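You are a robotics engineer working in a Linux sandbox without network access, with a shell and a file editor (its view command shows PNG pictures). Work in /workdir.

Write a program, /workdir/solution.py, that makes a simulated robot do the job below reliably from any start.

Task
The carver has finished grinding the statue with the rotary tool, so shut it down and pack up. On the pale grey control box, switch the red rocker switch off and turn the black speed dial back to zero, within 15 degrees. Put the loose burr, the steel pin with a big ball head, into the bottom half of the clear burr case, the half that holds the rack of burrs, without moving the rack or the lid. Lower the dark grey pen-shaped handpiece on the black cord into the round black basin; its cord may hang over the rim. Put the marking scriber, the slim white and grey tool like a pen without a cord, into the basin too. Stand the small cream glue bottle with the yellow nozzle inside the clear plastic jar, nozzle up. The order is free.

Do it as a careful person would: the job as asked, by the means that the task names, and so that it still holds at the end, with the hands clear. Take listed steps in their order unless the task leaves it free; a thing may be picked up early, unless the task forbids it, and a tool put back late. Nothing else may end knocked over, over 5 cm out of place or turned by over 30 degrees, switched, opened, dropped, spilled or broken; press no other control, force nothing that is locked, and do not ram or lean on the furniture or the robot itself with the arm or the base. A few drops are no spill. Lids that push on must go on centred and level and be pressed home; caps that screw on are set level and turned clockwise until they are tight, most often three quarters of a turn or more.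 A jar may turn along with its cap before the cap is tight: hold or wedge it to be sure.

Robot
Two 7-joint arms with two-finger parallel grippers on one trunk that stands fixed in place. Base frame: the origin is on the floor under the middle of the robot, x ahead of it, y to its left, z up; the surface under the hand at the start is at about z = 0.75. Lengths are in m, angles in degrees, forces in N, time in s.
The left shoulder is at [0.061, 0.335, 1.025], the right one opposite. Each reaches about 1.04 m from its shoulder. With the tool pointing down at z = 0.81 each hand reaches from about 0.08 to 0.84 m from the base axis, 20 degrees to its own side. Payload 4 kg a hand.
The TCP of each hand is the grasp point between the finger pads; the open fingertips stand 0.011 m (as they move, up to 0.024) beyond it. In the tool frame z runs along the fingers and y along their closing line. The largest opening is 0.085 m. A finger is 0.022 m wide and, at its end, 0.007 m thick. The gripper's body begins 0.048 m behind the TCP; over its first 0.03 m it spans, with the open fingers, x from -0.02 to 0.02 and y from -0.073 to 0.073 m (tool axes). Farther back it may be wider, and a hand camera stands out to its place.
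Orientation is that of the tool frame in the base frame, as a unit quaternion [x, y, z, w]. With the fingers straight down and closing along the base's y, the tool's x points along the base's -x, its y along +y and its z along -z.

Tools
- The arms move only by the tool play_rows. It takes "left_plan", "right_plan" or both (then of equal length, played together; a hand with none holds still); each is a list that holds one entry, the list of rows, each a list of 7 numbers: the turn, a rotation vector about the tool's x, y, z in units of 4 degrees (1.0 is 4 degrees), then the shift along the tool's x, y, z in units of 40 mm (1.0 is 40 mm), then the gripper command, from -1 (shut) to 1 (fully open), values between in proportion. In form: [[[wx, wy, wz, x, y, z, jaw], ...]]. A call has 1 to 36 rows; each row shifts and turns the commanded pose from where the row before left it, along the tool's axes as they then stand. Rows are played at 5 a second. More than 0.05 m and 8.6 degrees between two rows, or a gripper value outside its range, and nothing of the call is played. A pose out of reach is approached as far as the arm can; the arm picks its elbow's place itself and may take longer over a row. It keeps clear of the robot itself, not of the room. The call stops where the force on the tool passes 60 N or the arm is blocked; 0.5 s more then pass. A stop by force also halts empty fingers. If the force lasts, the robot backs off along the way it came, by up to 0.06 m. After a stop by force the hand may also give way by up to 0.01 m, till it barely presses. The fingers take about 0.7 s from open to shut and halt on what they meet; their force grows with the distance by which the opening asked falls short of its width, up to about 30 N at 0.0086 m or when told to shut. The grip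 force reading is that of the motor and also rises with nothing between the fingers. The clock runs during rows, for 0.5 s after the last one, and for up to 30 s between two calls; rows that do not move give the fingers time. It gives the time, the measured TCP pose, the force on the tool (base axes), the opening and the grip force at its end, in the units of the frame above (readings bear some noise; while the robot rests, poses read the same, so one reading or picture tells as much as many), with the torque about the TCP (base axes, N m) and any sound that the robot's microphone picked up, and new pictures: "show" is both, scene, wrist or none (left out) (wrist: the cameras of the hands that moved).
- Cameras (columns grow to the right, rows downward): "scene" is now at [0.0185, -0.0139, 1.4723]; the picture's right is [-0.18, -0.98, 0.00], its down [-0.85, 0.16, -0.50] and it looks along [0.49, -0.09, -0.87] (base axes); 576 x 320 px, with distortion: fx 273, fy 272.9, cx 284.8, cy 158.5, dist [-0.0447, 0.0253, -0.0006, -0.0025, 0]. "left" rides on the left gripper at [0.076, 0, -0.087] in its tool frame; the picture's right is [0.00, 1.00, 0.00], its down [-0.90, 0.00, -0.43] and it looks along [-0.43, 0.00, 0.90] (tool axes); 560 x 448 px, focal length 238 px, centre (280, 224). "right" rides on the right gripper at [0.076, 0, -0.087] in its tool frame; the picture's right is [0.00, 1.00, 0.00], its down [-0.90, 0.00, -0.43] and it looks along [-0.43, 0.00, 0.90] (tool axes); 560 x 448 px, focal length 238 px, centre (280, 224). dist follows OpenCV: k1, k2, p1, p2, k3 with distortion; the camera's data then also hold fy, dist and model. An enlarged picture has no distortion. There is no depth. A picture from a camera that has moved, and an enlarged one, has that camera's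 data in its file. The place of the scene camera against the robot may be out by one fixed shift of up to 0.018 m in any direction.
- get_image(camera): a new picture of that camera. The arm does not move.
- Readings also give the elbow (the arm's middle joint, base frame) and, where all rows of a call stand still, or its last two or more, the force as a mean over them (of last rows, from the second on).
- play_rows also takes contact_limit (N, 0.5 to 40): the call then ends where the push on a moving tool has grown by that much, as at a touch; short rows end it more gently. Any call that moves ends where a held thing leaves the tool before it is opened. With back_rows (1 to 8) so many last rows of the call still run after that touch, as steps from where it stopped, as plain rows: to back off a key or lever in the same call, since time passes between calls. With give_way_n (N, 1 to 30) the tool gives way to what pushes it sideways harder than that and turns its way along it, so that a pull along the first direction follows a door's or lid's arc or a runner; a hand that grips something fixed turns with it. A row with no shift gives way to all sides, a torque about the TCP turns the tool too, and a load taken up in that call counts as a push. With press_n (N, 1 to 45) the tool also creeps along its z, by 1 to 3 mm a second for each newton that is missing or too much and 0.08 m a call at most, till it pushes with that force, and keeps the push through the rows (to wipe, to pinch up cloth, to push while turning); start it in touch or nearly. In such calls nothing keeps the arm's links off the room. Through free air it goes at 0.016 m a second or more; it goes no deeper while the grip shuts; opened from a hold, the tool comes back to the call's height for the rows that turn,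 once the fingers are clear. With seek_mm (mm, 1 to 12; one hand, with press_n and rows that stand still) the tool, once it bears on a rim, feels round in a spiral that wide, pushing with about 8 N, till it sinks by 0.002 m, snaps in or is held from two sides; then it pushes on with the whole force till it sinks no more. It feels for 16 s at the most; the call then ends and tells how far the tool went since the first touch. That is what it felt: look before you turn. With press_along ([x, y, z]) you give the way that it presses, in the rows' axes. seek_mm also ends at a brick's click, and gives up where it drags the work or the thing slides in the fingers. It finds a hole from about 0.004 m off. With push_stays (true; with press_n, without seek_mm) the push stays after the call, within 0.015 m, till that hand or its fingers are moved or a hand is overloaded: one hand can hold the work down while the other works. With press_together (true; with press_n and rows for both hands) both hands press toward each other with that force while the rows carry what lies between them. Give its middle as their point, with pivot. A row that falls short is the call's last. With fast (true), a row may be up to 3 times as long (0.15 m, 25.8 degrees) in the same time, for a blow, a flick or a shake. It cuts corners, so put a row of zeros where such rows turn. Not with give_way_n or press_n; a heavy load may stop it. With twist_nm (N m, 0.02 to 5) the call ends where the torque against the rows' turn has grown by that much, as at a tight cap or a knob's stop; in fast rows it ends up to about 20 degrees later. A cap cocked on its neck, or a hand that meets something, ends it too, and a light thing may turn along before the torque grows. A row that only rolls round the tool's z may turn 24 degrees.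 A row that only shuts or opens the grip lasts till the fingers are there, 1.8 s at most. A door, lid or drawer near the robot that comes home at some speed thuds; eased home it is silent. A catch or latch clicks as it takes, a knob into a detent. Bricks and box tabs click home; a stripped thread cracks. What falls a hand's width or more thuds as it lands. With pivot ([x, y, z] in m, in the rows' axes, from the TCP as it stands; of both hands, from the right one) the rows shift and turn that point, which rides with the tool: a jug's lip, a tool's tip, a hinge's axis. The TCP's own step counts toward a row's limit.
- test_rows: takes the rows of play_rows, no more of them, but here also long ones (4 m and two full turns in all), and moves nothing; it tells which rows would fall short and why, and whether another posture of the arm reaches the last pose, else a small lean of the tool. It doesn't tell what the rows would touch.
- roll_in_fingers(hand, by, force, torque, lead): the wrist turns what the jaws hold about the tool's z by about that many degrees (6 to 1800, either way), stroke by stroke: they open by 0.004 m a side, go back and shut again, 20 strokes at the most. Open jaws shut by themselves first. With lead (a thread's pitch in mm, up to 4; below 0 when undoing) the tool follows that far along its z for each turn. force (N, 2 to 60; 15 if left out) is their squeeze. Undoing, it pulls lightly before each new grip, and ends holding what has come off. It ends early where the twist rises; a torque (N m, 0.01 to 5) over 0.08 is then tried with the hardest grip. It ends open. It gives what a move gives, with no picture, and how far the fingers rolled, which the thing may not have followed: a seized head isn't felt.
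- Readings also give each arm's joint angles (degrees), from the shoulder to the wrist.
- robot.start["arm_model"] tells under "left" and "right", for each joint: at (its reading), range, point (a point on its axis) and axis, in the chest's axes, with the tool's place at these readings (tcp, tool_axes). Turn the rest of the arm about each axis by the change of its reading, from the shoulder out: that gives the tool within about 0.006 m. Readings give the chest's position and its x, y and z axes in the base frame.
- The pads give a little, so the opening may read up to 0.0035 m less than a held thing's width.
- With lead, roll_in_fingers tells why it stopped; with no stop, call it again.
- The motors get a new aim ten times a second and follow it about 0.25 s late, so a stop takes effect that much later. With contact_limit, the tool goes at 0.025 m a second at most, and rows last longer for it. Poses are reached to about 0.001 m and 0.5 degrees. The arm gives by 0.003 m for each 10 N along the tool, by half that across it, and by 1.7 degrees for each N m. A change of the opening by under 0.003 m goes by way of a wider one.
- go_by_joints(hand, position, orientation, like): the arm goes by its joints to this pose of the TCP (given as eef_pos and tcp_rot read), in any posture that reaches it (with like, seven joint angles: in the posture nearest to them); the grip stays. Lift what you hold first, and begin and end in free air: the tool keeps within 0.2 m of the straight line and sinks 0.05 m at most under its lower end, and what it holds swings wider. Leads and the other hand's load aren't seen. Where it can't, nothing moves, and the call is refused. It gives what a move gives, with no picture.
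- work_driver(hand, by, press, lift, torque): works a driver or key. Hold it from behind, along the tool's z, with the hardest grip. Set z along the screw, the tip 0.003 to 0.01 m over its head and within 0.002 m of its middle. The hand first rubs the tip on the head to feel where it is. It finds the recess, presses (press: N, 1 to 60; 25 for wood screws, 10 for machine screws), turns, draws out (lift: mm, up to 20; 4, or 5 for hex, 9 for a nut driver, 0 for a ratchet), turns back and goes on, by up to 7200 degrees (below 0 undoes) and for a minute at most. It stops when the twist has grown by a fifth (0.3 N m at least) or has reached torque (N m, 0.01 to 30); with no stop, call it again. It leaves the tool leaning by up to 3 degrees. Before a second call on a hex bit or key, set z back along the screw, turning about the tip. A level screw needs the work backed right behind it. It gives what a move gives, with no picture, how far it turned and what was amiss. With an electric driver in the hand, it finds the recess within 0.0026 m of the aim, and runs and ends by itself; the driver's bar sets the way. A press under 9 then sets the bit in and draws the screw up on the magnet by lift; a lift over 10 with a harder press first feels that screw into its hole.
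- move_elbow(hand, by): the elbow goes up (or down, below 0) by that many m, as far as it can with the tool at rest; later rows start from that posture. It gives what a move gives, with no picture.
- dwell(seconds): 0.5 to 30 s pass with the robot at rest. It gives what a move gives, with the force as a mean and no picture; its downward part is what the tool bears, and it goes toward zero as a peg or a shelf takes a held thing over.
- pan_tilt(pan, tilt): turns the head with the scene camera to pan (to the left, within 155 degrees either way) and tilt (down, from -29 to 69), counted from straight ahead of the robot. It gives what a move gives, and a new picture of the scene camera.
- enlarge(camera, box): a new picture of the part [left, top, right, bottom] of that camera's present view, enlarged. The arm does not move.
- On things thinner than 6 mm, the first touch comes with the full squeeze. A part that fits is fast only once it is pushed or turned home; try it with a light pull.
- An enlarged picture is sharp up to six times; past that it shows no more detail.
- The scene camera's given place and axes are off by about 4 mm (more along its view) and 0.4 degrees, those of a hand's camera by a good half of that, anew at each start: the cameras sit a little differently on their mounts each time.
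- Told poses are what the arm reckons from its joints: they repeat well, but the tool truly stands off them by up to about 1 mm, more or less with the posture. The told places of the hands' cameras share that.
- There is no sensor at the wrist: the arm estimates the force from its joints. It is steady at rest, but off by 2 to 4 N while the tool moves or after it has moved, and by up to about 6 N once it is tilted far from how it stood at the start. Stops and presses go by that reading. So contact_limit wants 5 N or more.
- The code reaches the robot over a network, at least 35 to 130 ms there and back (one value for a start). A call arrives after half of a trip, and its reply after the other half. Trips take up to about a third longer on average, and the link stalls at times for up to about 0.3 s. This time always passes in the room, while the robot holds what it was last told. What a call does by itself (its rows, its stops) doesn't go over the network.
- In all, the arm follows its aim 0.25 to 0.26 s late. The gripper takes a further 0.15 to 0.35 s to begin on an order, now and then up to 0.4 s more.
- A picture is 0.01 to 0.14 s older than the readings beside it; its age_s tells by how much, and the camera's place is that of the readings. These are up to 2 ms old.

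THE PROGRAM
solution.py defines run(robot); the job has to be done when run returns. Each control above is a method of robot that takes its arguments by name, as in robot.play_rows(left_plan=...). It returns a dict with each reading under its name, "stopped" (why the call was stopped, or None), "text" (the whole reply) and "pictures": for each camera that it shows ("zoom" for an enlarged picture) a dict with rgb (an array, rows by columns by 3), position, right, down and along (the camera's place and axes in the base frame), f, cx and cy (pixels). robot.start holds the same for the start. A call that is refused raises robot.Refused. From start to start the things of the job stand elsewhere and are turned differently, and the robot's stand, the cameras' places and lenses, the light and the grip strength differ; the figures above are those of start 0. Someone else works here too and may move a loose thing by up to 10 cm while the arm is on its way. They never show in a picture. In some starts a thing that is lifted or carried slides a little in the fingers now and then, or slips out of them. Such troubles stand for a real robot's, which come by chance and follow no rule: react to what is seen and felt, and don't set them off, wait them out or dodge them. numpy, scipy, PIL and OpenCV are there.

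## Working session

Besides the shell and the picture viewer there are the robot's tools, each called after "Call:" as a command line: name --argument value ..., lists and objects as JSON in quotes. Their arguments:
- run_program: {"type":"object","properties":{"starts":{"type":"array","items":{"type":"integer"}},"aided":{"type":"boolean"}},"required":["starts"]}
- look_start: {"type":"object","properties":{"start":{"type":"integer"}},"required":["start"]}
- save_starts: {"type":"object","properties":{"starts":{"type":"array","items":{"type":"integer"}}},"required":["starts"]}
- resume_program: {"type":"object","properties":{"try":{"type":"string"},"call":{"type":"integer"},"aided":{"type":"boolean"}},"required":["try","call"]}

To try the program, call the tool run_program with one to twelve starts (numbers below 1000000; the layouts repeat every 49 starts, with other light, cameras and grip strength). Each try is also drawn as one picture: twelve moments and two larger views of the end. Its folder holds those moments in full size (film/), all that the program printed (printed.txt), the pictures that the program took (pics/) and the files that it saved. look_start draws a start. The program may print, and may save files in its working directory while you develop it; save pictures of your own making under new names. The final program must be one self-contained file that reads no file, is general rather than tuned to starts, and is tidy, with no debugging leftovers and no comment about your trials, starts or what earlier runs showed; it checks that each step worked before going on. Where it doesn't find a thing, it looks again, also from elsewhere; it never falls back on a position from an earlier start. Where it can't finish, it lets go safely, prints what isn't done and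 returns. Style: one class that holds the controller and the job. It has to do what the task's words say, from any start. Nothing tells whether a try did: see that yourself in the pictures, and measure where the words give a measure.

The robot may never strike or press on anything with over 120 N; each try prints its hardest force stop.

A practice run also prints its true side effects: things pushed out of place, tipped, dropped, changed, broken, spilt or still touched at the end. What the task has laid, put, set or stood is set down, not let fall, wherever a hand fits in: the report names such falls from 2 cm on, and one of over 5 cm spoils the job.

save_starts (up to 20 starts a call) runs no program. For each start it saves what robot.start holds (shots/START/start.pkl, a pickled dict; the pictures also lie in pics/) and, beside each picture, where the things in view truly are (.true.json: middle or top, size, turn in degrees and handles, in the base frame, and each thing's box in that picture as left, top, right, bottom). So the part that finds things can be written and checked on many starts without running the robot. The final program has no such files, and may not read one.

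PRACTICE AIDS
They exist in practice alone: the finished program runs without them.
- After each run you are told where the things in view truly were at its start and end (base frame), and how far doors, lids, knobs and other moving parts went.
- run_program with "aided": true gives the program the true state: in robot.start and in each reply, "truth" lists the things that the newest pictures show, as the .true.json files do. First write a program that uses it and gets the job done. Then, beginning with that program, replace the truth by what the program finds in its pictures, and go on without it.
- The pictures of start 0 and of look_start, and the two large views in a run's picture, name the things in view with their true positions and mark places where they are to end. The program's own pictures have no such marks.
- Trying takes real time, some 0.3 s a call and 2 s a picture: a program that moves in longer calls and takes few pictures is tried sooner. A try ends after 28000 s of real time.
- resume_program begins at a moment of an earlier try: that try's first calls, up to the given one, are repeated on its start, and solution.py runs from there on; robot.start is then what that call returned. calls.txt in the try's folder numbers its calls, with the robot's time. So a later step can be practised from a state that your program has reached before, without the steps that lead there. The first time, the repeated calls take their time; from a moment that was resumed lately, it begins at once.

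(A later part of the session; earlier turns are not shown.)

Call:
run_program --starts '[58,94,65,86,87,82,66,70,52,53,54,55]'

```text
start 58: the program ran to its end; ended at 250 s after 129 calls; force stops 0; side effects: none; picture: runs/011_start58/film.png
truly, at the start (base frame, m): power switch middle [0.789, -0.266, 0.842], turned to 14.0 degrees (shut -14.0, open 14.0); speed dial middle [0.849, -0.3, 0.853], turned to 150.0 degrees (shut 0.0, open 270.0); round burr middle [0.436, -0.34, 0.753], turned -90.0 degrees; burr case top [0.304, -0.189, 0.754], turned 129.0 degrees; rotary handpiece middle [0.726, 0.281, 0.763], turned 126.0 degrees; black rubber basin top [0.39, 0.04, 0.754], turned -90.0 degrees; marking scriber middle [0.556, 0.263, 0.759], turned 98.0 degrees; glue bottle middle [0.383, 0.236, 0.799], turned 78.0 degrees; plastic jar top [0.45, 0.32, 0.753], turned -90.0 degrees; black rubber basin middle [0.39, 0.04, 0.786], turned -90.0 degrees; plastic jar middle [0.45, 0.32, 0.797], turned -90.0 degrees; whetstone soaking trough middle [0.61, -0.625, 0.777], turned 0.0 degrees; large whetstone middle [0.63, -0.53, 0.764], turned -10.0 degrees; drum burr middle [0.342, -0.222, 0.781], turned 129.0 degrees
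truly, at the end (base frame, m): power switch middle [0.788, -0.268, 0.842], turned to 14.0 degrees (shut -14.0, open 14.0); speed dial middle [0.849, -0.301, 0.853], turned to 1.5 degrees (shut 0.0, open 270.0); round burr middle [0.302, -0.209, 0.757], turned 138.0 degrees; burr case top [0.303, -0.189, 0.754], turned 128.0 degrees; rotary handpiece middle [0.399, 0.05, 0.785], turned -161.0 degrees; black rubber basin top [0.39, 0.04, 0.754], turned -90.0 degrees; marking scriber middle [0.367, 0.021, 0.763], turned 131.0 degrees; glue bottle middle [0.452, 0.321, 0.803], turned 93.0 degrees; plastic jar top [0.45, 0.32, 0.753], turned -90.0 degrees; plastic jar middle [0.45, 0.32, 0.797], turned -90.0 degrees; drum burr middle [0.34, -0.223, 0.781], turned 128.0 degrees; large whetstone middle [0.63, -0.53, 0.764], turned -10.0 degrees; whetstone soaking trough middle [0.61, -0.625, 0.777], turned 0.0 degrees; burr rack middle [0.314, -0.18, 0.765], turned to 72.1 degrees (shut 0.0, open 75.0); burr case middle [0.303, -0.189, 0.756], turned 128.0 degrees; handpiece rest middle [0.61, -0.3, 0.765], turned -90.0 degrees
truly, parts that move: power switch turns from -14 (shut) to 14 (open) degrees: 14 at the start, 14 to 14 on the way, 14 at the end; speed dial turns from 0 (shut) to 270 (open) degrees: 150 at the start, 1.4 to 150 on the way, 1.5 at the end; collet ring turns from 0 (shut) to 60 (open) degrees: -0 at the start, -0 to -0 on the way, 0 at the end; direction switch slides from 0 (shut) to 16 (open) mm: 0 at the start, 0 to 0 on the way, 0 at the end; burr rack turns from 0 (shut) to 75 (open) degrees: 72.1 at the start, 72.1 to 72.1 on the way, 72.1 at the end; burr case lid turns from 0 (shut) to 180 (open) degrees: 180 at the start, 180 to 180 on the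 way, 180 at the end
All done.

start 94: the program ran to its end; ended at 633 s after 264 calls; force stops 0; side effects: burr round is still touched; picture: runs/011_start94/film.png
truly, at the start (base frame, m): power switch middle [0.739, -0.266, 0.842], turned to 14.0 degrees (shut -14.0, open 14.0); speed dial middle [0.799, -0.3, 0.853], turned to 150.0 degrees (shut 0.0, open 270.0); round burr middle [0.386, -0.34, 0.753], turned -90.0 degrees; burr case top [0.241, -0.194, 0.754], turned 108.0 degrees; rotary handpiece middle [0.676, 0.281, 0.763], turned 126.0 degrees; black rubber basin top [0.34, 0.04, 0.754], turned -90.0 degrees; marking scriber middle [0.506, 0.263, 0.759], turned 98.0 degrees; glue bottle middle [0.308, 0.335, 0.799], turned -135.0 degrees; plastic jar top [0.4, 0.32, 0.753], turned -90.0 degrees; plastic jar middle [0.4, 0.32, 0.797], turned -90.0 degrees; collet ring middle [0.676, 0.281, 0.763], turned to -0.0 degrees (shut 0.0, open 60.0); black rubber basin middle [0.34, 0.04, 0.786], turned -90.0 degrees; small lead plug middle [0.755, 0.081, 0.753], turned 82.0 degrees; whetstone soaking trough middle [0.56, -0.625, 0.777], turned 0.0 degrees; handpiece cord middle [0.609, -0.079, 0.753]; large whetstone middle [0.58, -0.53, 0.764], turned -10.0 degrees
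truly, at the end (base frame, m): speed dial middle [0.8, -0.298, 0.853], turned to 0.5 degrees (shut 0.0, open 270.0); burr case top [0.241, -0.194, 0.754], turned 108.0 degrees; rotary handpiece middle [0.332, 0.038, 0.784], turned -147.0 degrees; black rubber basin top [0.34, 0.04, 0.754], turned -90.0 degrees; marking scriber middle [0.358, 0.064, 0.763], turned 143.0 degrees; glue bottle middle [0.401, 0.319, 0.803], turned -135.0 degrees; plastic jar top [0.4, 0.32, 0.753], turned -90.0 degrees; plastic jar middle [0.4, 0.32, 0.797], turned -90.0 degrees; large whetstone middle [0.58, -0.53, 0.764], turned -10.0 degrees; whetstone soaking trough middle [0.56, -0.625, 0.777], turned 0.0 degrees; drum burr middle [0.264, -0.239, 0.781], turned 108.0 degrees; cone burr middle [0.259, -0.222, 0.781], turned 108.0 degrees; handpiece rest middle [0.56, -0.3, 0.765], turned -90.0 degrees; drum burr middle [0.257, -0.211, 0.777], turned 108.0 degrees; drum burr middle [0.246, -0.183, 0.781], turned 108.0 degrees; rough prop block middle [0.689, 0.486, 0.772], turned -149.0 degrees
truly, parts that move: power switch turns from -14 (shut) to 14 (open) degrees: 14 at the start, -14 to 14 on the way, -14 at the end; speed dial turns from 0 (shut) to 270 (open) degrees: 150 at the start, 0.5 to 150 on the way, 0.5 at the end; collet ring turns from 0 (shut) to 60 (open) degrees: -0 at the start, -0 to -0 on the way, 0 at the end; burr rack turns from 0 (shut) to 75 (open) degrees: 72.1 at the start, 72.1 to 72.1 on the way, 72.1 at the end; burr case lid turns from 0 (shut) to 180 (open) degrees: 180 at the start, 180 to 180 on the way, 180 at the end; direction switch slides from 0 (shut) to 16 (open) mm: 0 at the start, 0 to 0 on the way, -0 at the end
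Mishap: the burr has slipped.
Mishap: the burr has slipped.
Mishap: the burr can't be found.
Mishap: the burr can't be found.
Mishap: the burr can't be found.
Mishap: the burr can't be found.
Not done: put the burr into the case.

start 65: the program ran to its end; ended at 321 s after 172 calls; force stops 0; side effects: none; picture: runs/011_start65/film.png
truly, at the start (base frame, m): power switch middle [0.739, -0.216, 0.842], turned to 14.0 degrees (shut -14.0, open 14.0); speed dial middle [0.799, -0.25, 0.853], turned to 150.0 degrees (shut 0.0, open 270.0); round burr middle [0.386, -0.29, 0.753], turned -90.0 degrees; burr case top [0.273, -0.222, 0.754], turned 146.0 degrees; rotary handpiece middle [0.677, 0.331, 0.763], turned 126.0 degrees; black rubber basin top [0.34, 0.09, 0.754], turned -90.0 degrees; marking scriber middle [0.506, 0.313, 0.759], turned 98.0 degrees; glue bottle middle [0.387, 0.262, 0.799], turned -3.0 degrees; plastic jar top [0.4, 0.37, 0.753], turned -90.0 degrees; plastic jar middle [0.4, 0.37, 0.797], turned -90.0 degrees; black rubber basin middle [0.34, 0.09, 0.786], turned -90.0 degrees; collet ring middle [0.676, 0.331, 0.763], turned to -0.0 degrees (shut 0.0, open 60.0); whetstone soaking trough middle [0.56, -0.575, 0.777], turned 0.0 degrees; large whetstone middle [0.58, -0.48, 0.764], turned -10.0 degrees; drum burr middle [0.319, -0.243, 0.781], turned 146.0 degrees; small lead plug middle [0.755, 0.131, 0.753], turned 82.0 degrees
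truly, at the end (base frame, m): speed dial middle [0.799, -0.25, 0.853], turned to 0.0 degrees (shut 0.0, open 270.0); round burr middle [0.255, -0.24, 0.757], turned -136.0 degrees; burr case top [0.273, -0.223, 0.754], turned 146.0 degrees; rotary handpiece middle [0.351, 0.097, 0.786], turned -157.0 degrees; black rubber basin top [0.34, 0.09, 0.754], turned -90.0 degrees; marking scriber middle [0.317, 0.069, 0.763], turned 131.0 degrees; glue bottle middle [0.401, 0.371, 0.803], turned 12.0 degrees; plastic jar middle [0.4, 0.37, 0.797], turned -90.0 degrees; whetstone soaking trough middle [0.56, -0.575, 0.777], turned 0.0 degrees; large whetstone middle [0.58, -0.48, 0.764], turned -10.0 degrees; drum burr middle [0.318, -0.244, 0.781], turned 146.0 degrees; burr rack middle [0.281, -0.211, 0.765], turned to 72.1 degrees (shut 0.0, open 75.0); burr case middle [0.273, -0.223, 0.756], turned 146.0 degrees; handpiece rest middle [0.56, -0.25, 0.765], turned -90.0 degrees; rough prop block middle [0.689, 0.536, 0.772], turned -149.0 degrees
truly, parts that move: power switch turns from -14 (shut) to 14 (open) degrees: 14 at the start, 14 to 14 on the way, 14 at the end; speed dial turns from 0 (shut) to 270 (open) degrees: 150 at the start, -0 to 150 on the way, 0 at the end; collet ring turns from 0 (shut) to 60 (open) degrees: -0 at the start, -0 to -0 on the way, 0 at the end; burr rack turns from 0 (shut) to 75 (open) degrees: 72.1 at the start, 72.1 to 72.1 on the way, 72.1 at the end; burr case lid turns from 0 (shut) to 180 (open) degrees: 180 at the start, 180 to 180 on the way, 180 at the end; direction switch slides from 0 (shut) to 16 (open) mm: 0 at the start, 0 to 0 on the way, 0 at the end
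Mishap: the scriber isn't where it was.
Mishap: the scriber can't be found.
All done.

start 86: the program ran to its end; ended at 249 s after 130 calls; force stops 0; side effects: none; picture: runs/011_start86/film.png
truly, at the start (base frame, m): power switch middle [0.739, -0.316, 0.842], turned to 14.0 degrees (shut -14.0, open 14.0); speed dial middle [0.799, -0.35, 0.853], turned to 150.0 degrees (shut 0.0, open 270.0); round burr middle [0.386, -0.39, 0.753], turned -90.0 degrees; burr case top [0.346, -0.302, 0.754], turned 99.0 degrees; rotary handpiece middle [0.676, 0.231, 0.763], turned 126.0 degrees; black rubber basin top [0.34, -0.01, 0.754], turned -90.0 degrees; marking scriber middle [0.506, 0.213, 0.759], turned 98.0 degrees; glue bottle middle [0.275, 0.322, 0.799], turned -131.0 degrees; plastic jar top [0.4, 0.27, 0.753], turned -90.0 degrees; drum burr middle [0.353, -0.292, 0.781], turned 99.0 degrees; flame burr middle [0.349, -0.269, 0.781], turned 99.0 degrees; cone burr middle [0.359, -0.332, 0.781], turned 99.0 degrees; ball burr middle [0.348, -0.258, 0.779], turned 99.0 degrees; cone burr middle [0.356, -0.303, 0.777], turned 99.0 degrees; ball burr middle [0.354, -0.286, 0.776], turned 99.0 degrees; drum burr middle [0.359, -0.321, 0.777], turned 99.0 degrees
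truly, at the end (base frame, m): power switch middle [0.739, -0.316, 0.842], turned to 14.0 degrees (shut -14.0, open 14.0); speed dial middle [0.799, -0.35, 0.853], turned to -0.0 degrees (shut 0.0, open 270.0); round burr middle [0.325, -0.317, 0.757], turned 169.0 degrees; burr case top [0.344, -0.303, 0.754], turned 98.0 degrees; rotary handpiece middle [0.335, -0.014, 0.785], turned -150.0 degrees; black rubber basin top [0.34, -0.01, 0.754], turned -90.0 degrees; marking scriber middle [0.356, 0.015, 0.763], turned 144.0 degrees; glue bottle middle [0.396, 0.27, 0.803], turned -131.0 degrees; plastic jar top [0.4, 0.27, 0.753], turned -90.0 degrees; drum burr middle [0.359, -0.35, 0.781], turned 98.0 degrees; ball burr middle [0.359, -0.344, 0.778], turned 98.0 degrees; cone burr middle [0.356, -0.333, 0.781], turned 98.0 degrees; drum burr middle [0.356, -0.321, 0.777], turned 98.0 degrees; plastic jar middle [0.4, 0.27, 0.797], turned -90.0 degrees; needle burr middle [0.353, -0.31, 0.781], turned 98.0 degrees; drum burr middle [0.351, -0.293, 0.781], turned 98.0 degrees
truly, parts that move: power switch turns from -14 (shut) to 14 (open) degrees: 14 at the start, 14 to 14 on the way, 14 at the end; speed dial turns from 0 (shut) to 270 (open) degrees: 150 at the start, -0 to 150 on the way, -0 at the end; collet ring turns from 0 (shut) to 60 (open) degrees: -0 at the start, -0 to -0 on the way, 0 at the end; burr case lid turns from 0 (shut) to 180 (open) degrees: 180 at the start, 180 to 180 on the way, 180 at the end; direction switch slides from 0 (shut) to 16 (open) mm: 0 at the start, 0 to 0 on the way, 0 at the end; burr rack turns from 0 (shut) to 75 (open) degrees: 72.1 at the start, 72.1 to 72.1 on the way, 72.1 at the end
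All done.

start 87: the program ran to its end; ended at 249 s after 132 calls; force stops 0; side effects: none; picture: runs/011_start87/film.png
truly, at the start (base frame, m): power switch middle [0.739, -0.266, 0.842], turned to 14.0 degrees (shut -14.0, open 14.0); speed dial middle [0.799, -0.3, 0.853], turned to 150.0 degrees (shut 0.0, open 270.0); round burr middle [0.386, -0.34, 0.753], turned -90.0 degrees; burr case top [0.29, -0.234, 0.754], turned 110.0 degrees; rotary handpiece middle [0.676, 0.281, 0.763], turned 126.0 degrees; black rubber basin top [0.34, 0.04, 0.754], turned -90.0 degrees; marking scriber middle [0.506, 0.263, 0.759], turned 98.0 degrees; glue bottle middle [0.295, 0.219, 0.799], turned 179.0 degrees; plastic jar top [0.4, 0.32, 0.753], turned -90.0 degrees; drum burr middle [0.295, -0.223, 0.781], turned 110.0 degrees; flame burr middle [0.287, -0.201, 0.781], turned 110.0 degrees; ball burr middle [0.284, -0.19, 0.779], turned 110.0 degrees; ball burr middle [0.295, -0.217, 0.776], turned 110.0 degrees; drum burr middle [0.287, -0.195, 0.776], turned 110.0 degrees; cone burr middle [0.309, -0.261, 0.781], turned 110.0 degrees; cone burr middle [0.3, -0.234, 0.777], turned 110.0 degrees
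truly, at the end (base frame, m): power switch middle [0.739, -0.267, 0.842], turned to 14.0 degrees (shut -14.0, open 14.0); speed dial middle [0.799, -0.301, 0.853], turned to 0.7 degrees (shut 0.0, open 270.0); round burr middle [0.274, -0.224, 0.757], turned 43.0 degrees; burr case top [0.29, -0.234, 0.754], turned 110.0 degrees; rotary handpiece middle [0.34, 0.028, 0.786], turned -150.0 degrees; black rubber basin top [0.34, 0.04, 0.754], turned -90.0 degrees; marking scriber middle [0.359, 0.06, 0.763], turned 143.0 degrees; glue bottle middle [0.401, 0.321, 0.803], turned -151.0 degrees; plastic jar middle [0.4, 0.32, 0.797], turned -90.0 degrees; drum burr middle [0.315, -0.278, 0.781], turned 110.0 degrees; cone burr middle [0.309, -0.261, 0.781], turned 110.0 degrees; large whetstone middle [0.58, -0.53, 0.764], turned -10.0 degrees; whetstone soaking trough middle [0.56, -0.625, 0.777], turned 0.0 degrees; drum burr middle [0.306, -0.25, 0.777], turned 110.0 degrees; drum burr middle [0.295, -0.223, 0.781], turned 110.0 degrees; burr rack middle [0.303, -0.23, 0.765], turned to 72.1 degrees (shut 0.0, open 75.0)
truly, parts that move: power switch turns from -14 (shut) to 14 (open) degrees: 14 at the start, 14 to 14 on the way, 14 at the end; speed dial turns from 0 (shut) to 270 (open) degrees: 150 at the start, 0.7 to 150.2 on the way, 0.7 at the end; collet ring turns from 0 (shut) to 60 (open) degrees: -0 at the start, -0 to -0 on the way, 0 at the end; direction switch slides from 0 (shut) to 16 (open) mm: 0 at the start, 0 to 0 on the way, 0 at the end; burr case lid turns from 0 (shut) to 180 (open) degrees: 180 at the start, 180 to 180 on the way, 180 at the end; burr rack turns from 0 (shut) to 75 (open) degrees: 72.1 at the start, 72.1 to 72.1 on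 the way, 72.1 at the end
All done.

start 82: the program ran to its end; ended at 293 s after 155 calls; force stops 0; side effects: none; picture: runs/011_start82/film.png
truly, at the start (base frame, m): power switch middle [0.739, -0.216, 0.842], turned to 14.0 degrees (shut -14.0, open 14.0); speed dial middle [0.799, -0.25, 0.853], turned to 150.0 degrees (shut 0.0, open 270.0); round burr middle [0.386, -0.29, 0.753], turned -90.0 degrees; burr case top [0.362, -0.12, 0.754], turned 122.0 degrees; rotary handpiece middle [0.677, 0.331, 0.763], turned 126.0 degrees; black rubber basin top [0.34, 0.09, 0.754], turned -90.0 degrees; marking scriber middle [0.506, 0.313, 0.759], turned 98.0 degrees; glue bottle middle [0.269, 0.414, 0.799], turned 14.0 degrees; plastic jar top [0.4, 0.37, 0.753], turned -90.0 degrees; whetstone soaking trough middle [0.56, -0.575, 0.777], turned 0.0 degrees; large whetstone middle [0.58, -0.48, 0.764], turned -10.0 degrees; plastic jar middle [0.4, 0.37, 0.797], turned -90.0 degrees; black rubber basin middle [0.34, 0.09, 0.786], turned -90.0 degrees
truly, at the end (base frame, m): power switch middle [0.737, -0.216, 0.842], turned to -14.0 degrees (shut -14.0, open 14.0); speed dial middle [0.799, -0.25, 0.853], turned to 2.0 degrees (shut 0.0, open 270.0); round burr middle [0.354, -0.119, 0.757], turned 38.0 degrees; burr case top [0.362, -0.121, 0.754], turned 122.0 degrees; rotary handpiece middle [0.328, 0.089, 0.784], turned -142.0 degrees; black rubber basin top [0.34, 0.09, 0.754], turned -90.0 degrees; marking scriber middle [0.356, 0.115, 0.763], turned 143.0 degrees; glue bottle middle [0.397, 0.371, 0.803], turned -1.0 degrees; plastic jar middle [0.4, 0.37, 0.797], turned -90.0 degrees; whetstone soaking trough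 middle [0.56, -0.575, 0.777], turned 0.0 degrees; large whetstone middle [0.58, -0.48, 0.764], turned -10.0 degrees; handpiece rest middle [0.56, -0.25, 0.765], turned -90.0 degrees; drum burr middle [0.397, -0.157, 0.781], turned 123.0 degrees
truly, parts that move: power switch turns from -14 (shut) to 14 (open) degrees: 14 at the start, -14 to 14 on the way, -14 at the end; speed dial turns from 0 (shut) to 270 (open) degrees: 150 at the start, 2 to 150.1 on the way, 2 at the end; collet ring turns from 0 (shut) to 60 (open) degrees: -0 at the start, -0 to -0 on the way, 0 at the end; direction switch slides from 0 (shut) to 16 (open) mm: 0 at the start, 0 to 0 on the way, 0 at the end; burr case lid turns from 0 (shut) to 180 (open) degrees: 171.9 at the start, 171.9 to 172.7 on the way, 172.7 at the end
All done.

start 66: the program ran to its end; ended at 603 s after 252 calls; force stops 0; side effects: none; picture: runs/011_start66/film.png
truly, at the start (base frame, m): power switch middle [0.739, -0.316, 0.842], turned to 14.0 degrees (shut -14.0, open 14.0); speed dial middle [0.799, -0.35, 0.853], turned to 150.0 degrees (shut 0.0, open 270.0); round burr middle [0.386, -0.39, 0.753], turned -90.0 degrees; burr case top [0.261, -0.223, 0.754], turned 99.0 degrees; rotary handpiece middle [0.676, 0.231, 0.763], turned 126.0 degrees; black rubber basin top [0.34, -0.01, 0.754], turned -90.0 degrees; marking scriber middle [0.506, 0.213, 0.759], turned 98.0 degrees; glue bottle middle [0.197, 0.198, 0.799], turned 174.0 degrees; plastic jar top [0.4, 0.27, 0.753], turned -90.0 degrees; plastic jar middle [0.4, 0.27, 0.797], turned -90.0 degrees; black rubber basin middle [0.34, -0.01, 0.786], turned -90.0 degrees; collet ring middle [0.676, 0.231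, 0.763], turned to -0.0 degrees (shut 0.0, open 60.0); whetstone soaking trough middle [0.56, -0.675, 0.777], turned 0.0 degrees; large whetstone middle [0.58, -0.58, 0.764], turned -10.0 degrees; drum burr middle [0.277, -0.27, 0.781], turned 99.0 degrees
truly, at the end (base frame, m): power switch middle [0.739, -0.316, 0.842], turned to 14.0 degrees (shut -14.0, open 14.0); speed dial middle [0.799, -0.35, 0.853], turned to 1.5 degrees (shut 0.0, open 270.0); round burr middle [0.222, -0.25, 0.753], turned 3.0 degrees; burr case top [0.261, -0.223, 0.754], turned 99.0 degrees; rotary handpiece middle [0.334, -0.014, 0.785], turned -159.0 degrees; black rubber basin top [0.34, -0.01, 0.754], turned -90.0 degrees; marking scriber middle [0.362, 0.009, 0.763], turned 131.0 degrees; glue bottle middle [0.401, 0.268, 0.803], turned -167.0 degrees; plastic jar top [0.4, 0.27, 0.753], turned -90.0 degrees; plastic jar middle [0.4, 0.27, 0.797], turned -90.0 degrees; drum burr middle [0.277, -0.27, 0.781], turned 99.0 degrees; ball burr middle [0.277, -0.265, 0.778], turned 99.0 degrees; large whetstone middle [0.58, -0.58, 0.764], turned -10.0 degrees; cone burr middle [0.275, -0.253, 0.781], turned 99.0 degrees; drum burr middle [0.274, -0.242, 0.777], turned 99.0 degrees; handpiece rest middle [0.56, -0.35, 0.765], turned -90.0 degrees
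truly, parts that move: power switch turns from -14 (shut) to 14 (open) degrees: 14 at the start, 14 to 14 on the way, 14 at the end; speed dial turns from 0 (shut) to 270 (open) degrees: 150 at the start, 1.5 to 150 on the way, 1.5 at the end; collet ring turns from 0 (shut) to 60 (open) degrees: -0 at the start, -0 to -0 on the way, 0 at the end; burr rack turns from 0 (shut) to 75 (open) degrees: 72.1 at the start, 72.1 to 72.1 on the way, 72.1 at the end; burr case lid turns from 0 (shut) to 180 (open) degrees: 180 at the start, 180 to 180 on the way, 180 at the end; direction switch slides from 0 (shut) to 16 (open) mm: 0 at the start, 0 to 0 on the way, -0 at the end
Mishap: the burr has slipped.
Mishap: the burr can't be found.
Mishap: the burr can't be found.
Mishap: the burr can't be found.
Mishap: the burr can't be found.
Mishap: the burr can't be found.
Not done: put the burr into the case.

start 70: the program ran to its end; ended at 263 s after 139 calls; force stops 0; side effects: none; picture: runs/011_start70/film.png
truly, at the start (base frame, m): power switch middle [0.739, -0.266, 0.842], turned to 14.0 degrees (shut -14.0, open 14.0); speed dial middle [0.799, -0.3, 0.853], turned to 150.0 degrees (shut 0.0, open 270.0); round burr middle [0.386, -0.34, 0.753], turned -90.0 degrees; burr case top [0.268, -0.214, 0.754], turned 108.0 degrees; rotary handpiece middle [0.676, 0.281, 0.763], turned 126.0 degrees; black rubber basin top [0.34, 0.04, 0.754], turned -90.0 degrees; marking scriber middle [0.506, 0.263, 0.759], turned 98.0 degrees; glue bottle middle [0.311, 0.423, 0.799], turned 125.0 degrees; plastic jar top [0.4, 0.32, 0.753], turned -90.0 degrees; plastic jar middle [0.4, 0.32, 0.797], turned -90.0 degrees; collet ring middle [0.676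, 0.281, 0.763], turned to -0.0 degrees (shut 0.0, open 60.0); black rubber basin middle [0.34, 0.04, 0.786], turned -90.0 degrees; whetstone soaking trough middle [0.56, -0.625, 0.777], turned 0.0 degrees; large whetstone middle [0.58, -0.53, 0.764], turned -10.0 degrees; rough prop block middle [0.689, 0.486, 0.772], turned -149.0 degrees; drum burr middle [0.291, -0.259, 0.781], turned 108.0 degrees
truly, at the end (base frame, m): power switch middle [0.737, -0.266, 0.842], turned to -14.0 degrees (shut -14.0, open 14.0); speed dial middle [0.799, -0.3, 0.853], turned to 0.6 degrees (shut 0.0, open 270.0); burr case top [0.264, -0.216, 0.754], turned 110.0 degrees; rotary handpiece middle [0.338, 0.034, 0.785], turned -153.0 degrees; black rubber basin top [0.34, 0.04, 0.754], turned -90.0 degrees; marking scriber middle [0.359, 0.062, 0.763], turned 143.0 degrees; glue bottle middle [0.402, 0.319, 0.803], turned 110.0 degrees; plastic jar middle [0.4, 0.32, 0.797], turned -90.0 degrees; large whetstone middle [0.58, -0.53, 0.764], turned -10.0 degrees; drum burr middle [0.289, -0.259, 0.781], turned 110.0 degrees; whetstone soaking trough middle [0.56, -0.625, 0.777], turned 0.0 degrees; ball burr middle [0.288, -0.253, 0.778], turned 110.0 degrees; cone burr middle [0.283, -0.243, 0.781], turned 110.0 degrees; drum burr middle [0.28, -0.231, 0.777], turned 110.0 degrees; handpiece rest middle [0.56, -0.3, 0.765], turned -90.0 degrees; drum burr middle [0.269, -0.205, 0.781], turned 110.0 degrees
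truly, parts that move: power switch turns from -14 (shut) to 14 (open) degrees: 14 at the start, -14 to 14 on the way, -14 at the end; speed dial turns from 0 (shut) to 270 (open) degrees: 150 at the start, 0.6 to 150 on the way, 0.6 at the end; collet ring turns from 0 (shut) to 60 (open) degrees: -0 at the start, -0 to -0 on the way, 0 at the end; burr rack turns from 0 (shut) to 75 (open) degrees: 72.1 at the start, 72.1 to 72.1 on the way, 72.1 at the end; burr case lid turns from 0 (shut) to 180 (open) degrees: 180 at the start, 180 to 180 on the way, 180 at the end; direction switch slides from 0 (shut) to 16 (open) mm: 0 at the start, 0 to 0 on the way, -0 at the end
All done.

start 52: the program ran to its end; ended at 246 s after 137 calls; force stops 0; side effects: none; picture: runs/011_start52/film.png
truly, at the start (base frame, m): power switch middle [0.789, -0.266, 0.842], turned to 14.0 degrees (shut -14.0, open 14.0); speed dial middle [0.849, -0.3, 0.853], turned to 150.0 degrees (shut 0.0, open 270.0); round burr middle [0.436, -0.34, 0.753], turned -90.0 degrees; burr case top [0.402, -0.208, 0.754], turned -76.0 degrees; rotary handpiece middle [0.726, 0.281, 0.763], turned 126.0 degrees; black rubber basin top [0.39, 0.04, 0.754], turned -90.0 degrees; marking scriber middle [0.556, 0.263, 0.759], turned 98.0 degrees; glue bottle middle [0.278, 0.303, 0.799], turned -50.0 degrees; plastic jar top [0.45, 0.32, 0.753], turned -90.0 degrees; drum burr middle [0.396, -0.218, 0.781], turned -76.0 degrees; flame burr middle [0.401, -0.241, 0.781], turned -76.0 degrees; drum burr middle [0.382, -0.162, 0.781], turned -76.0 degrees; ball burr middle [0.403, -0.252, 0.779], turned -76.0 degrees; drum burr middle [0.387, -0.191, 0.777], turned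 -76.0 degrees; ball burr middle [0.382, -0.168, 0.778], turned -76.0 degrees; drum burr middle [0.401, -0.247, 0.776], turned -76.0 degrees
truly, at the end (base frame, m): power switch middle [0.787, -0.266, 0.842], turned to -14.0 degrees (shut -14.0, open 14.0); speed dial middle [0.849, -0.3, 0.853], turned to 0.0 degrees (shut 0.0, open 270.0); round burr middle [0.431, -0.206, 0.757], turned 16.0 degrees; burr case top [0.402, -0.208, 0.754], turned -76.0 degrees; rotary handpiece middle [0.384, 0.036, 0.785], turned -161.0 degrees; black rubber basin top [0.39, 0.04, 0.754], turned -90.0 degrees; marking scriber middle [0.411, 0.058, 0.763], turned 131.0 degrees; glue bottle middle [0.451, 0.321, 0.803], turned -6.0 degrees; plastic jar middle [0.45, 0.32, 0.797], turned -90.0 degrees; needle burr middle [0.405, -0.258, 0.781], turned -76.0 degrees; ball burr middle [0.403, -0.252, 0.779], turned -76.0 degrees; drum burr middle [0.401, -0.247, 0.776], turned -76.0 degrees; flame burr middle [0.401, -0.241, 0.781], turned -76.0 degrees; ball burr middle [0.395, -0.224, 0.776], turned -76.0 degrees; drum burr middle [0.396, -0.218, 0.781], turned -76.0 degrees; large whetstone middle [0.63, -0.53, 0.764], turned -10.0 degrees
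truly, parts that move: power switch turns from -14 (shut) to 14 (open) degrees: 14 at the start, -14 to 14 on the way, -14 at the end; speed dial turns from 0 (shut) to 270 (open) degrees: 150 at the start, 0 to 150 on the way, 0 at the end; collet ring turns from 0 (shut) to 60 (open) degrees: -0 at the start, -0 to -0 on the way, 0 at the end; burr rack turns from 0 (shut) to 75 (open) degrees: 72.1 at the start, 72.1 to 72.1 on the way, 72.1 at the end; burr case lid turns from 0 (shut) to 180 (open) degrees: 180 at the start, 180 to 180 on the way, 180 at the end; direction switch slides from 0 (shut) to 16 (open) mm: 0 at the start, 0 to 0 on the way, -0 at the end
All done.

start 53: the program ran to its end; ended at 235 s after 128 calls; force stops 0; side effects: none; picture: runs/011_start53/film.png
truly, at the start (base frame, m): power switch middle [0.739, -0.266, 0.842], turned to 14.0 degrees (shut -14.0, open 14.0); speed dial middle [0.799, -0.3, 0.853], turned to 150.0 degrees (shut 0.0, open 270.0); round burr middle [0.386, -0.34, 0.753], turned -90.0 degrees; burr case top [0.224, -0.191, 0.754], turned -85.0 degrees; rotary handpiece middle [0.676, 0.281, 0.763], turned 126.0 degrees; black rubber basin top [0.34, 0.04, 0.754], turned -90.0 degrees; marking scriber middle [0.506, 0.263, 0.759], turned 98.0 degrees; glue bottle middle [0.313, 0.232, 0.799], turned 26.0 degrees; plastic jar top [0.4, 0.32, 0.753], turned -90.0 degrees; plastic jar middle [0.4, 0.32, 0.797], turned -90.0 degrees; whetstone soaking trough middle [0.56, -0.625, 0.777], turned 0.0 degrees; black rubber basin middle [0.34, 0.04, 0.786], turned -90.0 degrees; large whetstone middle [0.58, -0.53, 0.764], turned -10.0 degrees; collet ring middle [0.676, 0.281, 0.763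], turned to -0.0 degrees (shut 0.0, open 60.0); handpiece cord middle [0.609, -0.079, 0.753]
truly, at the end (base frame, m): power switch middle [0.739, -0.266, 0.842], turned to 14.0 degrees (shut -14.0, open 14.0); speed dial middle [0.799, -0.3, 0.853], turned to 1.8 degrees (shut 0.0, open 270.0); round burr middle [0.225, -0.199, 0.757], turned -74.0 degrees; burr case top [0.224, -0.191, 0.754], turned -85.0 degrees; rotary handpiece middle [0.336, 0.034, 0.785], turned -154.0 degrees; black rubber basin top [0.34, 0.04, 0.754], turned -90.0 degrees; marking scriber middle [0.356, 0.062, 0.763], turned 144.0 degrees; glue bottle middle [0.401, 0.32, 0.803], turned 41.0 degrees; plastic jar middle [0.4, 0.32, 0.797], turned -90.0 degrees; large whetstone middle [0.58, -0.53, 0.764], turned -10.0 degrees; whetstone soaking trough middle [0.56, -0.625, 0.777], turned 0.0 degrees; handpiece rest middle [0.56, -0.3, 0.765], turned -90.0 degrees; rough prop block middle [0.689, 0.486, 0.772], turned -149.0 degrees
truly, parts that move: power switch turns from -14 (shut) to 14 (open) degrees: 14 at the start, 14 to 14 on the way, 14 at the end; speed dial turns from 0 (shut) to 270 (open) degrees: 150 at the start, 1.8 to 150.1 on the way, 1.8 at the end; collet ring turns from 0 (shut) to 60 (open) degrees: -0 at the start, -0 to -0 on the way, 0 at the end; burr rack turns from 0 (shut) to 75 (open) degrees: 72.1 at the start, 72.1 to 72.1 on the way, 72.1 at the end; burr case lid turns from 0 (shut) to 180 (open) degrees: 180 at the start, 180 to 180 on the way, 180 at the end; direction switch slides from 0 (shut) to 16 (open) mm: 0 at the start, 0 to 0 on the way, 0 at the end
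All done.

start 54: the program ran to its end; ended at 264 s after 140 calls; force stops 0; side effects: none; picture: runs/011_start54/film.png
truly, at the start (base frame, m): power switch middle [0.789, -0.216, 0.842], turned to 14.0 degrees (shut -14.0, open 14.0); speed dial middle [0.849, -0.25, 0.853], turned to 150.0 degrees (shut 0.0, open 270.0); round burr middle [0.436, -0.29, 0.753], turned -90.0 degrees; burr case top [0.288, -0.237, 0.754], turned -5.0 degrees; rotary handpiece middle [0.727, 0.331, 0.763], turned 126.0 degrees; black rubber basin top [0.39, 0.09, 0.754], turned -90.0 degrees; marking scriber middle [0.556, 0.313, 0.759], turned 98.0 degrees; glue bottle middle [0.285, 0.293, 0.799], turned 13.0 degrees; plastic jar top [0.45, 0.37, 0.753], turned -90.0 degrees; black rubber basin middle [0.39, 0.09, 0.786], turned -90.0 degrees; plastic jar middle [0.45, 0.37, 0.797], turned -90.0 degrees
truly, at the end (base frame, m): power switch middle [0.787, -0.216, 0.842], turned to -14.0 degrees (shut -14.0, open 14.0); speed dial middle [0.849, -0.25, 0.853], turned to 0.0 degrees (shut 0.0, open 270.0); round burr middle [0.282, -0.237, 0.757], turned -114.0 degrees; burr case top [0.288, -0.237, 0.754], turned -5.0 degrees; rotary handpiece middle [0.387, 0.086, 0.785], turned -148.0 degrees; black rubber basin top [0.39, 0.09, 0.754], turned -90.0 degrees; marking scriber middle [0.408, 0.112, 0.763], turned 144.0 degrees; glue bottle middle [0.446, 0.37, 0.803], turned 27.0 degrees; plastic jar top [0.45, 0.37, 0.753], turned -90.0 degrees; plastic jar middle [0.45, 0.37, 0.797], turned -90.0 degrees; burr case lid middle [0.282, -0.314, 0.753], turned to 180.0 degrees (shut 0.0, open 180.0); ball burr middle [0.331, -0.25, 0.779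], turned -5.0 degrees; needle burr middle [0.337, -0.249, 0.781], turned -5.0 degrees; flame burr middle [0.319, -0.248, 0.781], turned -5.0 degrees; drum burr middle [0.325, -0.25, 0.776], turned -5.0 degrees; drum burr middle [0.296, -0.246, 0.781], turned -5.0 degrees
truly, parts that move: power switch turns from -14 (shut) to 14 (open) degrees: 14 at the start, -14 to 14 on the way, -14 at the end; speed dial turns from 0 (shut) to 270 (open) degrees: 150 at the start, 0 to 150.1 on the way, 0 at the end; burr case lid turns from 0 (shut) to 180 (open) degrees: 180 at the start, 180 to 180 on the way, 180 at the end; collet ring turns from 0 (shut) to 60 (open) degrees: -0 at the start, -0 to -0 on the way, 0 at the end; burr rack turns from 0 (shut) to 75 (open) degrees: 72.1 at the start, 72.1 to 72.1 on the way, 72.1 at the end; direction switch slides from 0 (shut) to 16 (open) mm: 0 at the start, 0 to 0 on the way, 0 at the end
All done.

start 55: the program ran to its end; ended at 239 s after 128 calls; force stops 0; side effects: none; picture: runs/011_start55/film.png
truly, at the start (base frame, m): power switch middle [0.739, -0.316, 0.842], turned to 14.0 degrees (shut -14.0, open 14.0); speed dial middle [0.799, -0.35, 0.853], turned to 150.0 degrees (shut 0.0, open 270.0); round burr middle [0.386, -0.39, 0.753], turned -90.0 degrees; burr case top [0.267, -0.188, 0.754], turned 8.0 degrees; rotary handpiece middle [0.676, 0.231, 0.763], turned 126.0 degrees; black rubber basin top [0.34, -0.01, 0.754], turned -90.0 degrees; marking scriber middle [0.506, 0.213, 0.759], turned 98.0 degrees; glue bottle middle [0.308, 0.414, 0.799], turned 50.0 degrees; plastic jar top [0.4, 0.27, 0.753], turned -90.0 degrees; plastic jar middle [0.4, 0.27, 0.797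], turned -90.0 degrees; black rubber basin middle [0.34, -0.01, 0.786], turned -90.0 degrees; collet ring middle [0.676, 0.231, 0.763], turned to -0.0 degrees (shut 0.0, open 60.0); whetstone soaking trough middle [0.56, -0.675, 0.777], turned 0.0 degrees; large whetstone middle [0.58, -0.58, 0.764], turned -10.0 degrees
truly, at the end (base frame, m): speed dial middle [0.799, -0.35, 0.853], turned to 0.0 degrees (shut 0.0, open 270.0); burr case top [0.266, -0.187, 0.754], turned 8.0 degrees; rotary handpiece middle [0.336, -0.018, 0.785], turned -154.0 degrees; black rubber basin top [0.34, -0.01, 0.754], turned -90.0 degrees; marking scriber middle [0.359, 0.011, 0.763], turned 144.0 degrees; glue bottle middle [0.402, 0.271, 0.803], turned 35.0 degrees; plastic jar top [0.4, 0.27, 0.753], turned -90.0 degrees; plastic jar middle [0.4, 0.27, 0.797], turned -90.0 degrees; large whetstone middle [0.58, -0.58, 0.764], turned -10.0 degrees; handpiece rest middle [0.56, -0.35, 0.765], turned -90.0 degrees; whetstone soaking trough middle [0.56, -0.675, 0.777], turned 0.0 degrees; burr case lid middle [0.277, -0.263, 0.753], turned to 180.0 degrees (shut 0.0, open 180.0); ball burr middle [0.311, -0.19, 0.779], turned 8.0 degrees; flame burr middle [0.299, -0.191, 0.781], turned 8.0 degrees; drum burr middle [0.276, -0.194, 0.781], turned 8.0 degrees; drum burr middle [0.305, -0.192, 0.776], turned 8.0 degrees
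truly, parts that move: power switch turns from -14 (shut) to 14 (open) degrees: 14 at the start, 14 to 14 on the way, 14 at the end; speed dial turns from 0 (shut) to 270 (open) degrees: 150 at the start, -0 to 150.3 on the way, 0 at the end; collet ring turns from 0 (shut) to 60 (open) degrees: -0 at the start, -0 to -0 on the way, 0 at the end; burr case lid turns from 0 (shut) to 180 (open) degrees: 180 at the start, 180 to 180 on the way, 180 at the end; burr rack turns from 0 (shut) to 75 (open) degrees: 72.1 at the start, 72.1 to 72.1 on the way, 72.1 at the end; direction switch slides from 0 (shut) to 16 (open) mm: 0 at the start, 0 to 0 on the way, 0 at the end
All done.
```

```bash
cd /workdir; ls; ls src dev runs | head -120; wc -l src/*.py
```

```text
dev
pics
runs
shots
solution.py
src
start0
view
dev:
base.py
build.sh
cal.pkl
debug.py
ev.py
evalv.py
mont.py
moved.py
seen.py
summ.py
t1.py
t2.py
t3.py
t4.py
t5.py
t6.py
t7.py
t8.py
util.py
v1.py
v2.py
v3.py
v4.py

runs:
004_start0
005_start0
006_start0
007_start0
008_start0
009_start1
009_start18
009_start2
009_start27
009_start4
009_start40
009_start45
009_start7
010_start49
010_start50
010_start58
010_start61
010_start62
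010_start81
010_start89
010_start94
011_start52
011_start53
011_start54
011_start55
011_start58
011_start65
011_start66
011_start70
011_start82
011_start86
011_start87
011_start94

src:
00_head.py
10_robot.py
20_vision.py
30_shapes.py
40_plans.py
50_job.py
   95 src/00_head.py
   90 src/10_robot.py
  239 src/20_vision.py
   70 src/30_shapes.py
  172 src/40_plans.py
  489 src/50_job.py
 1155 total
```

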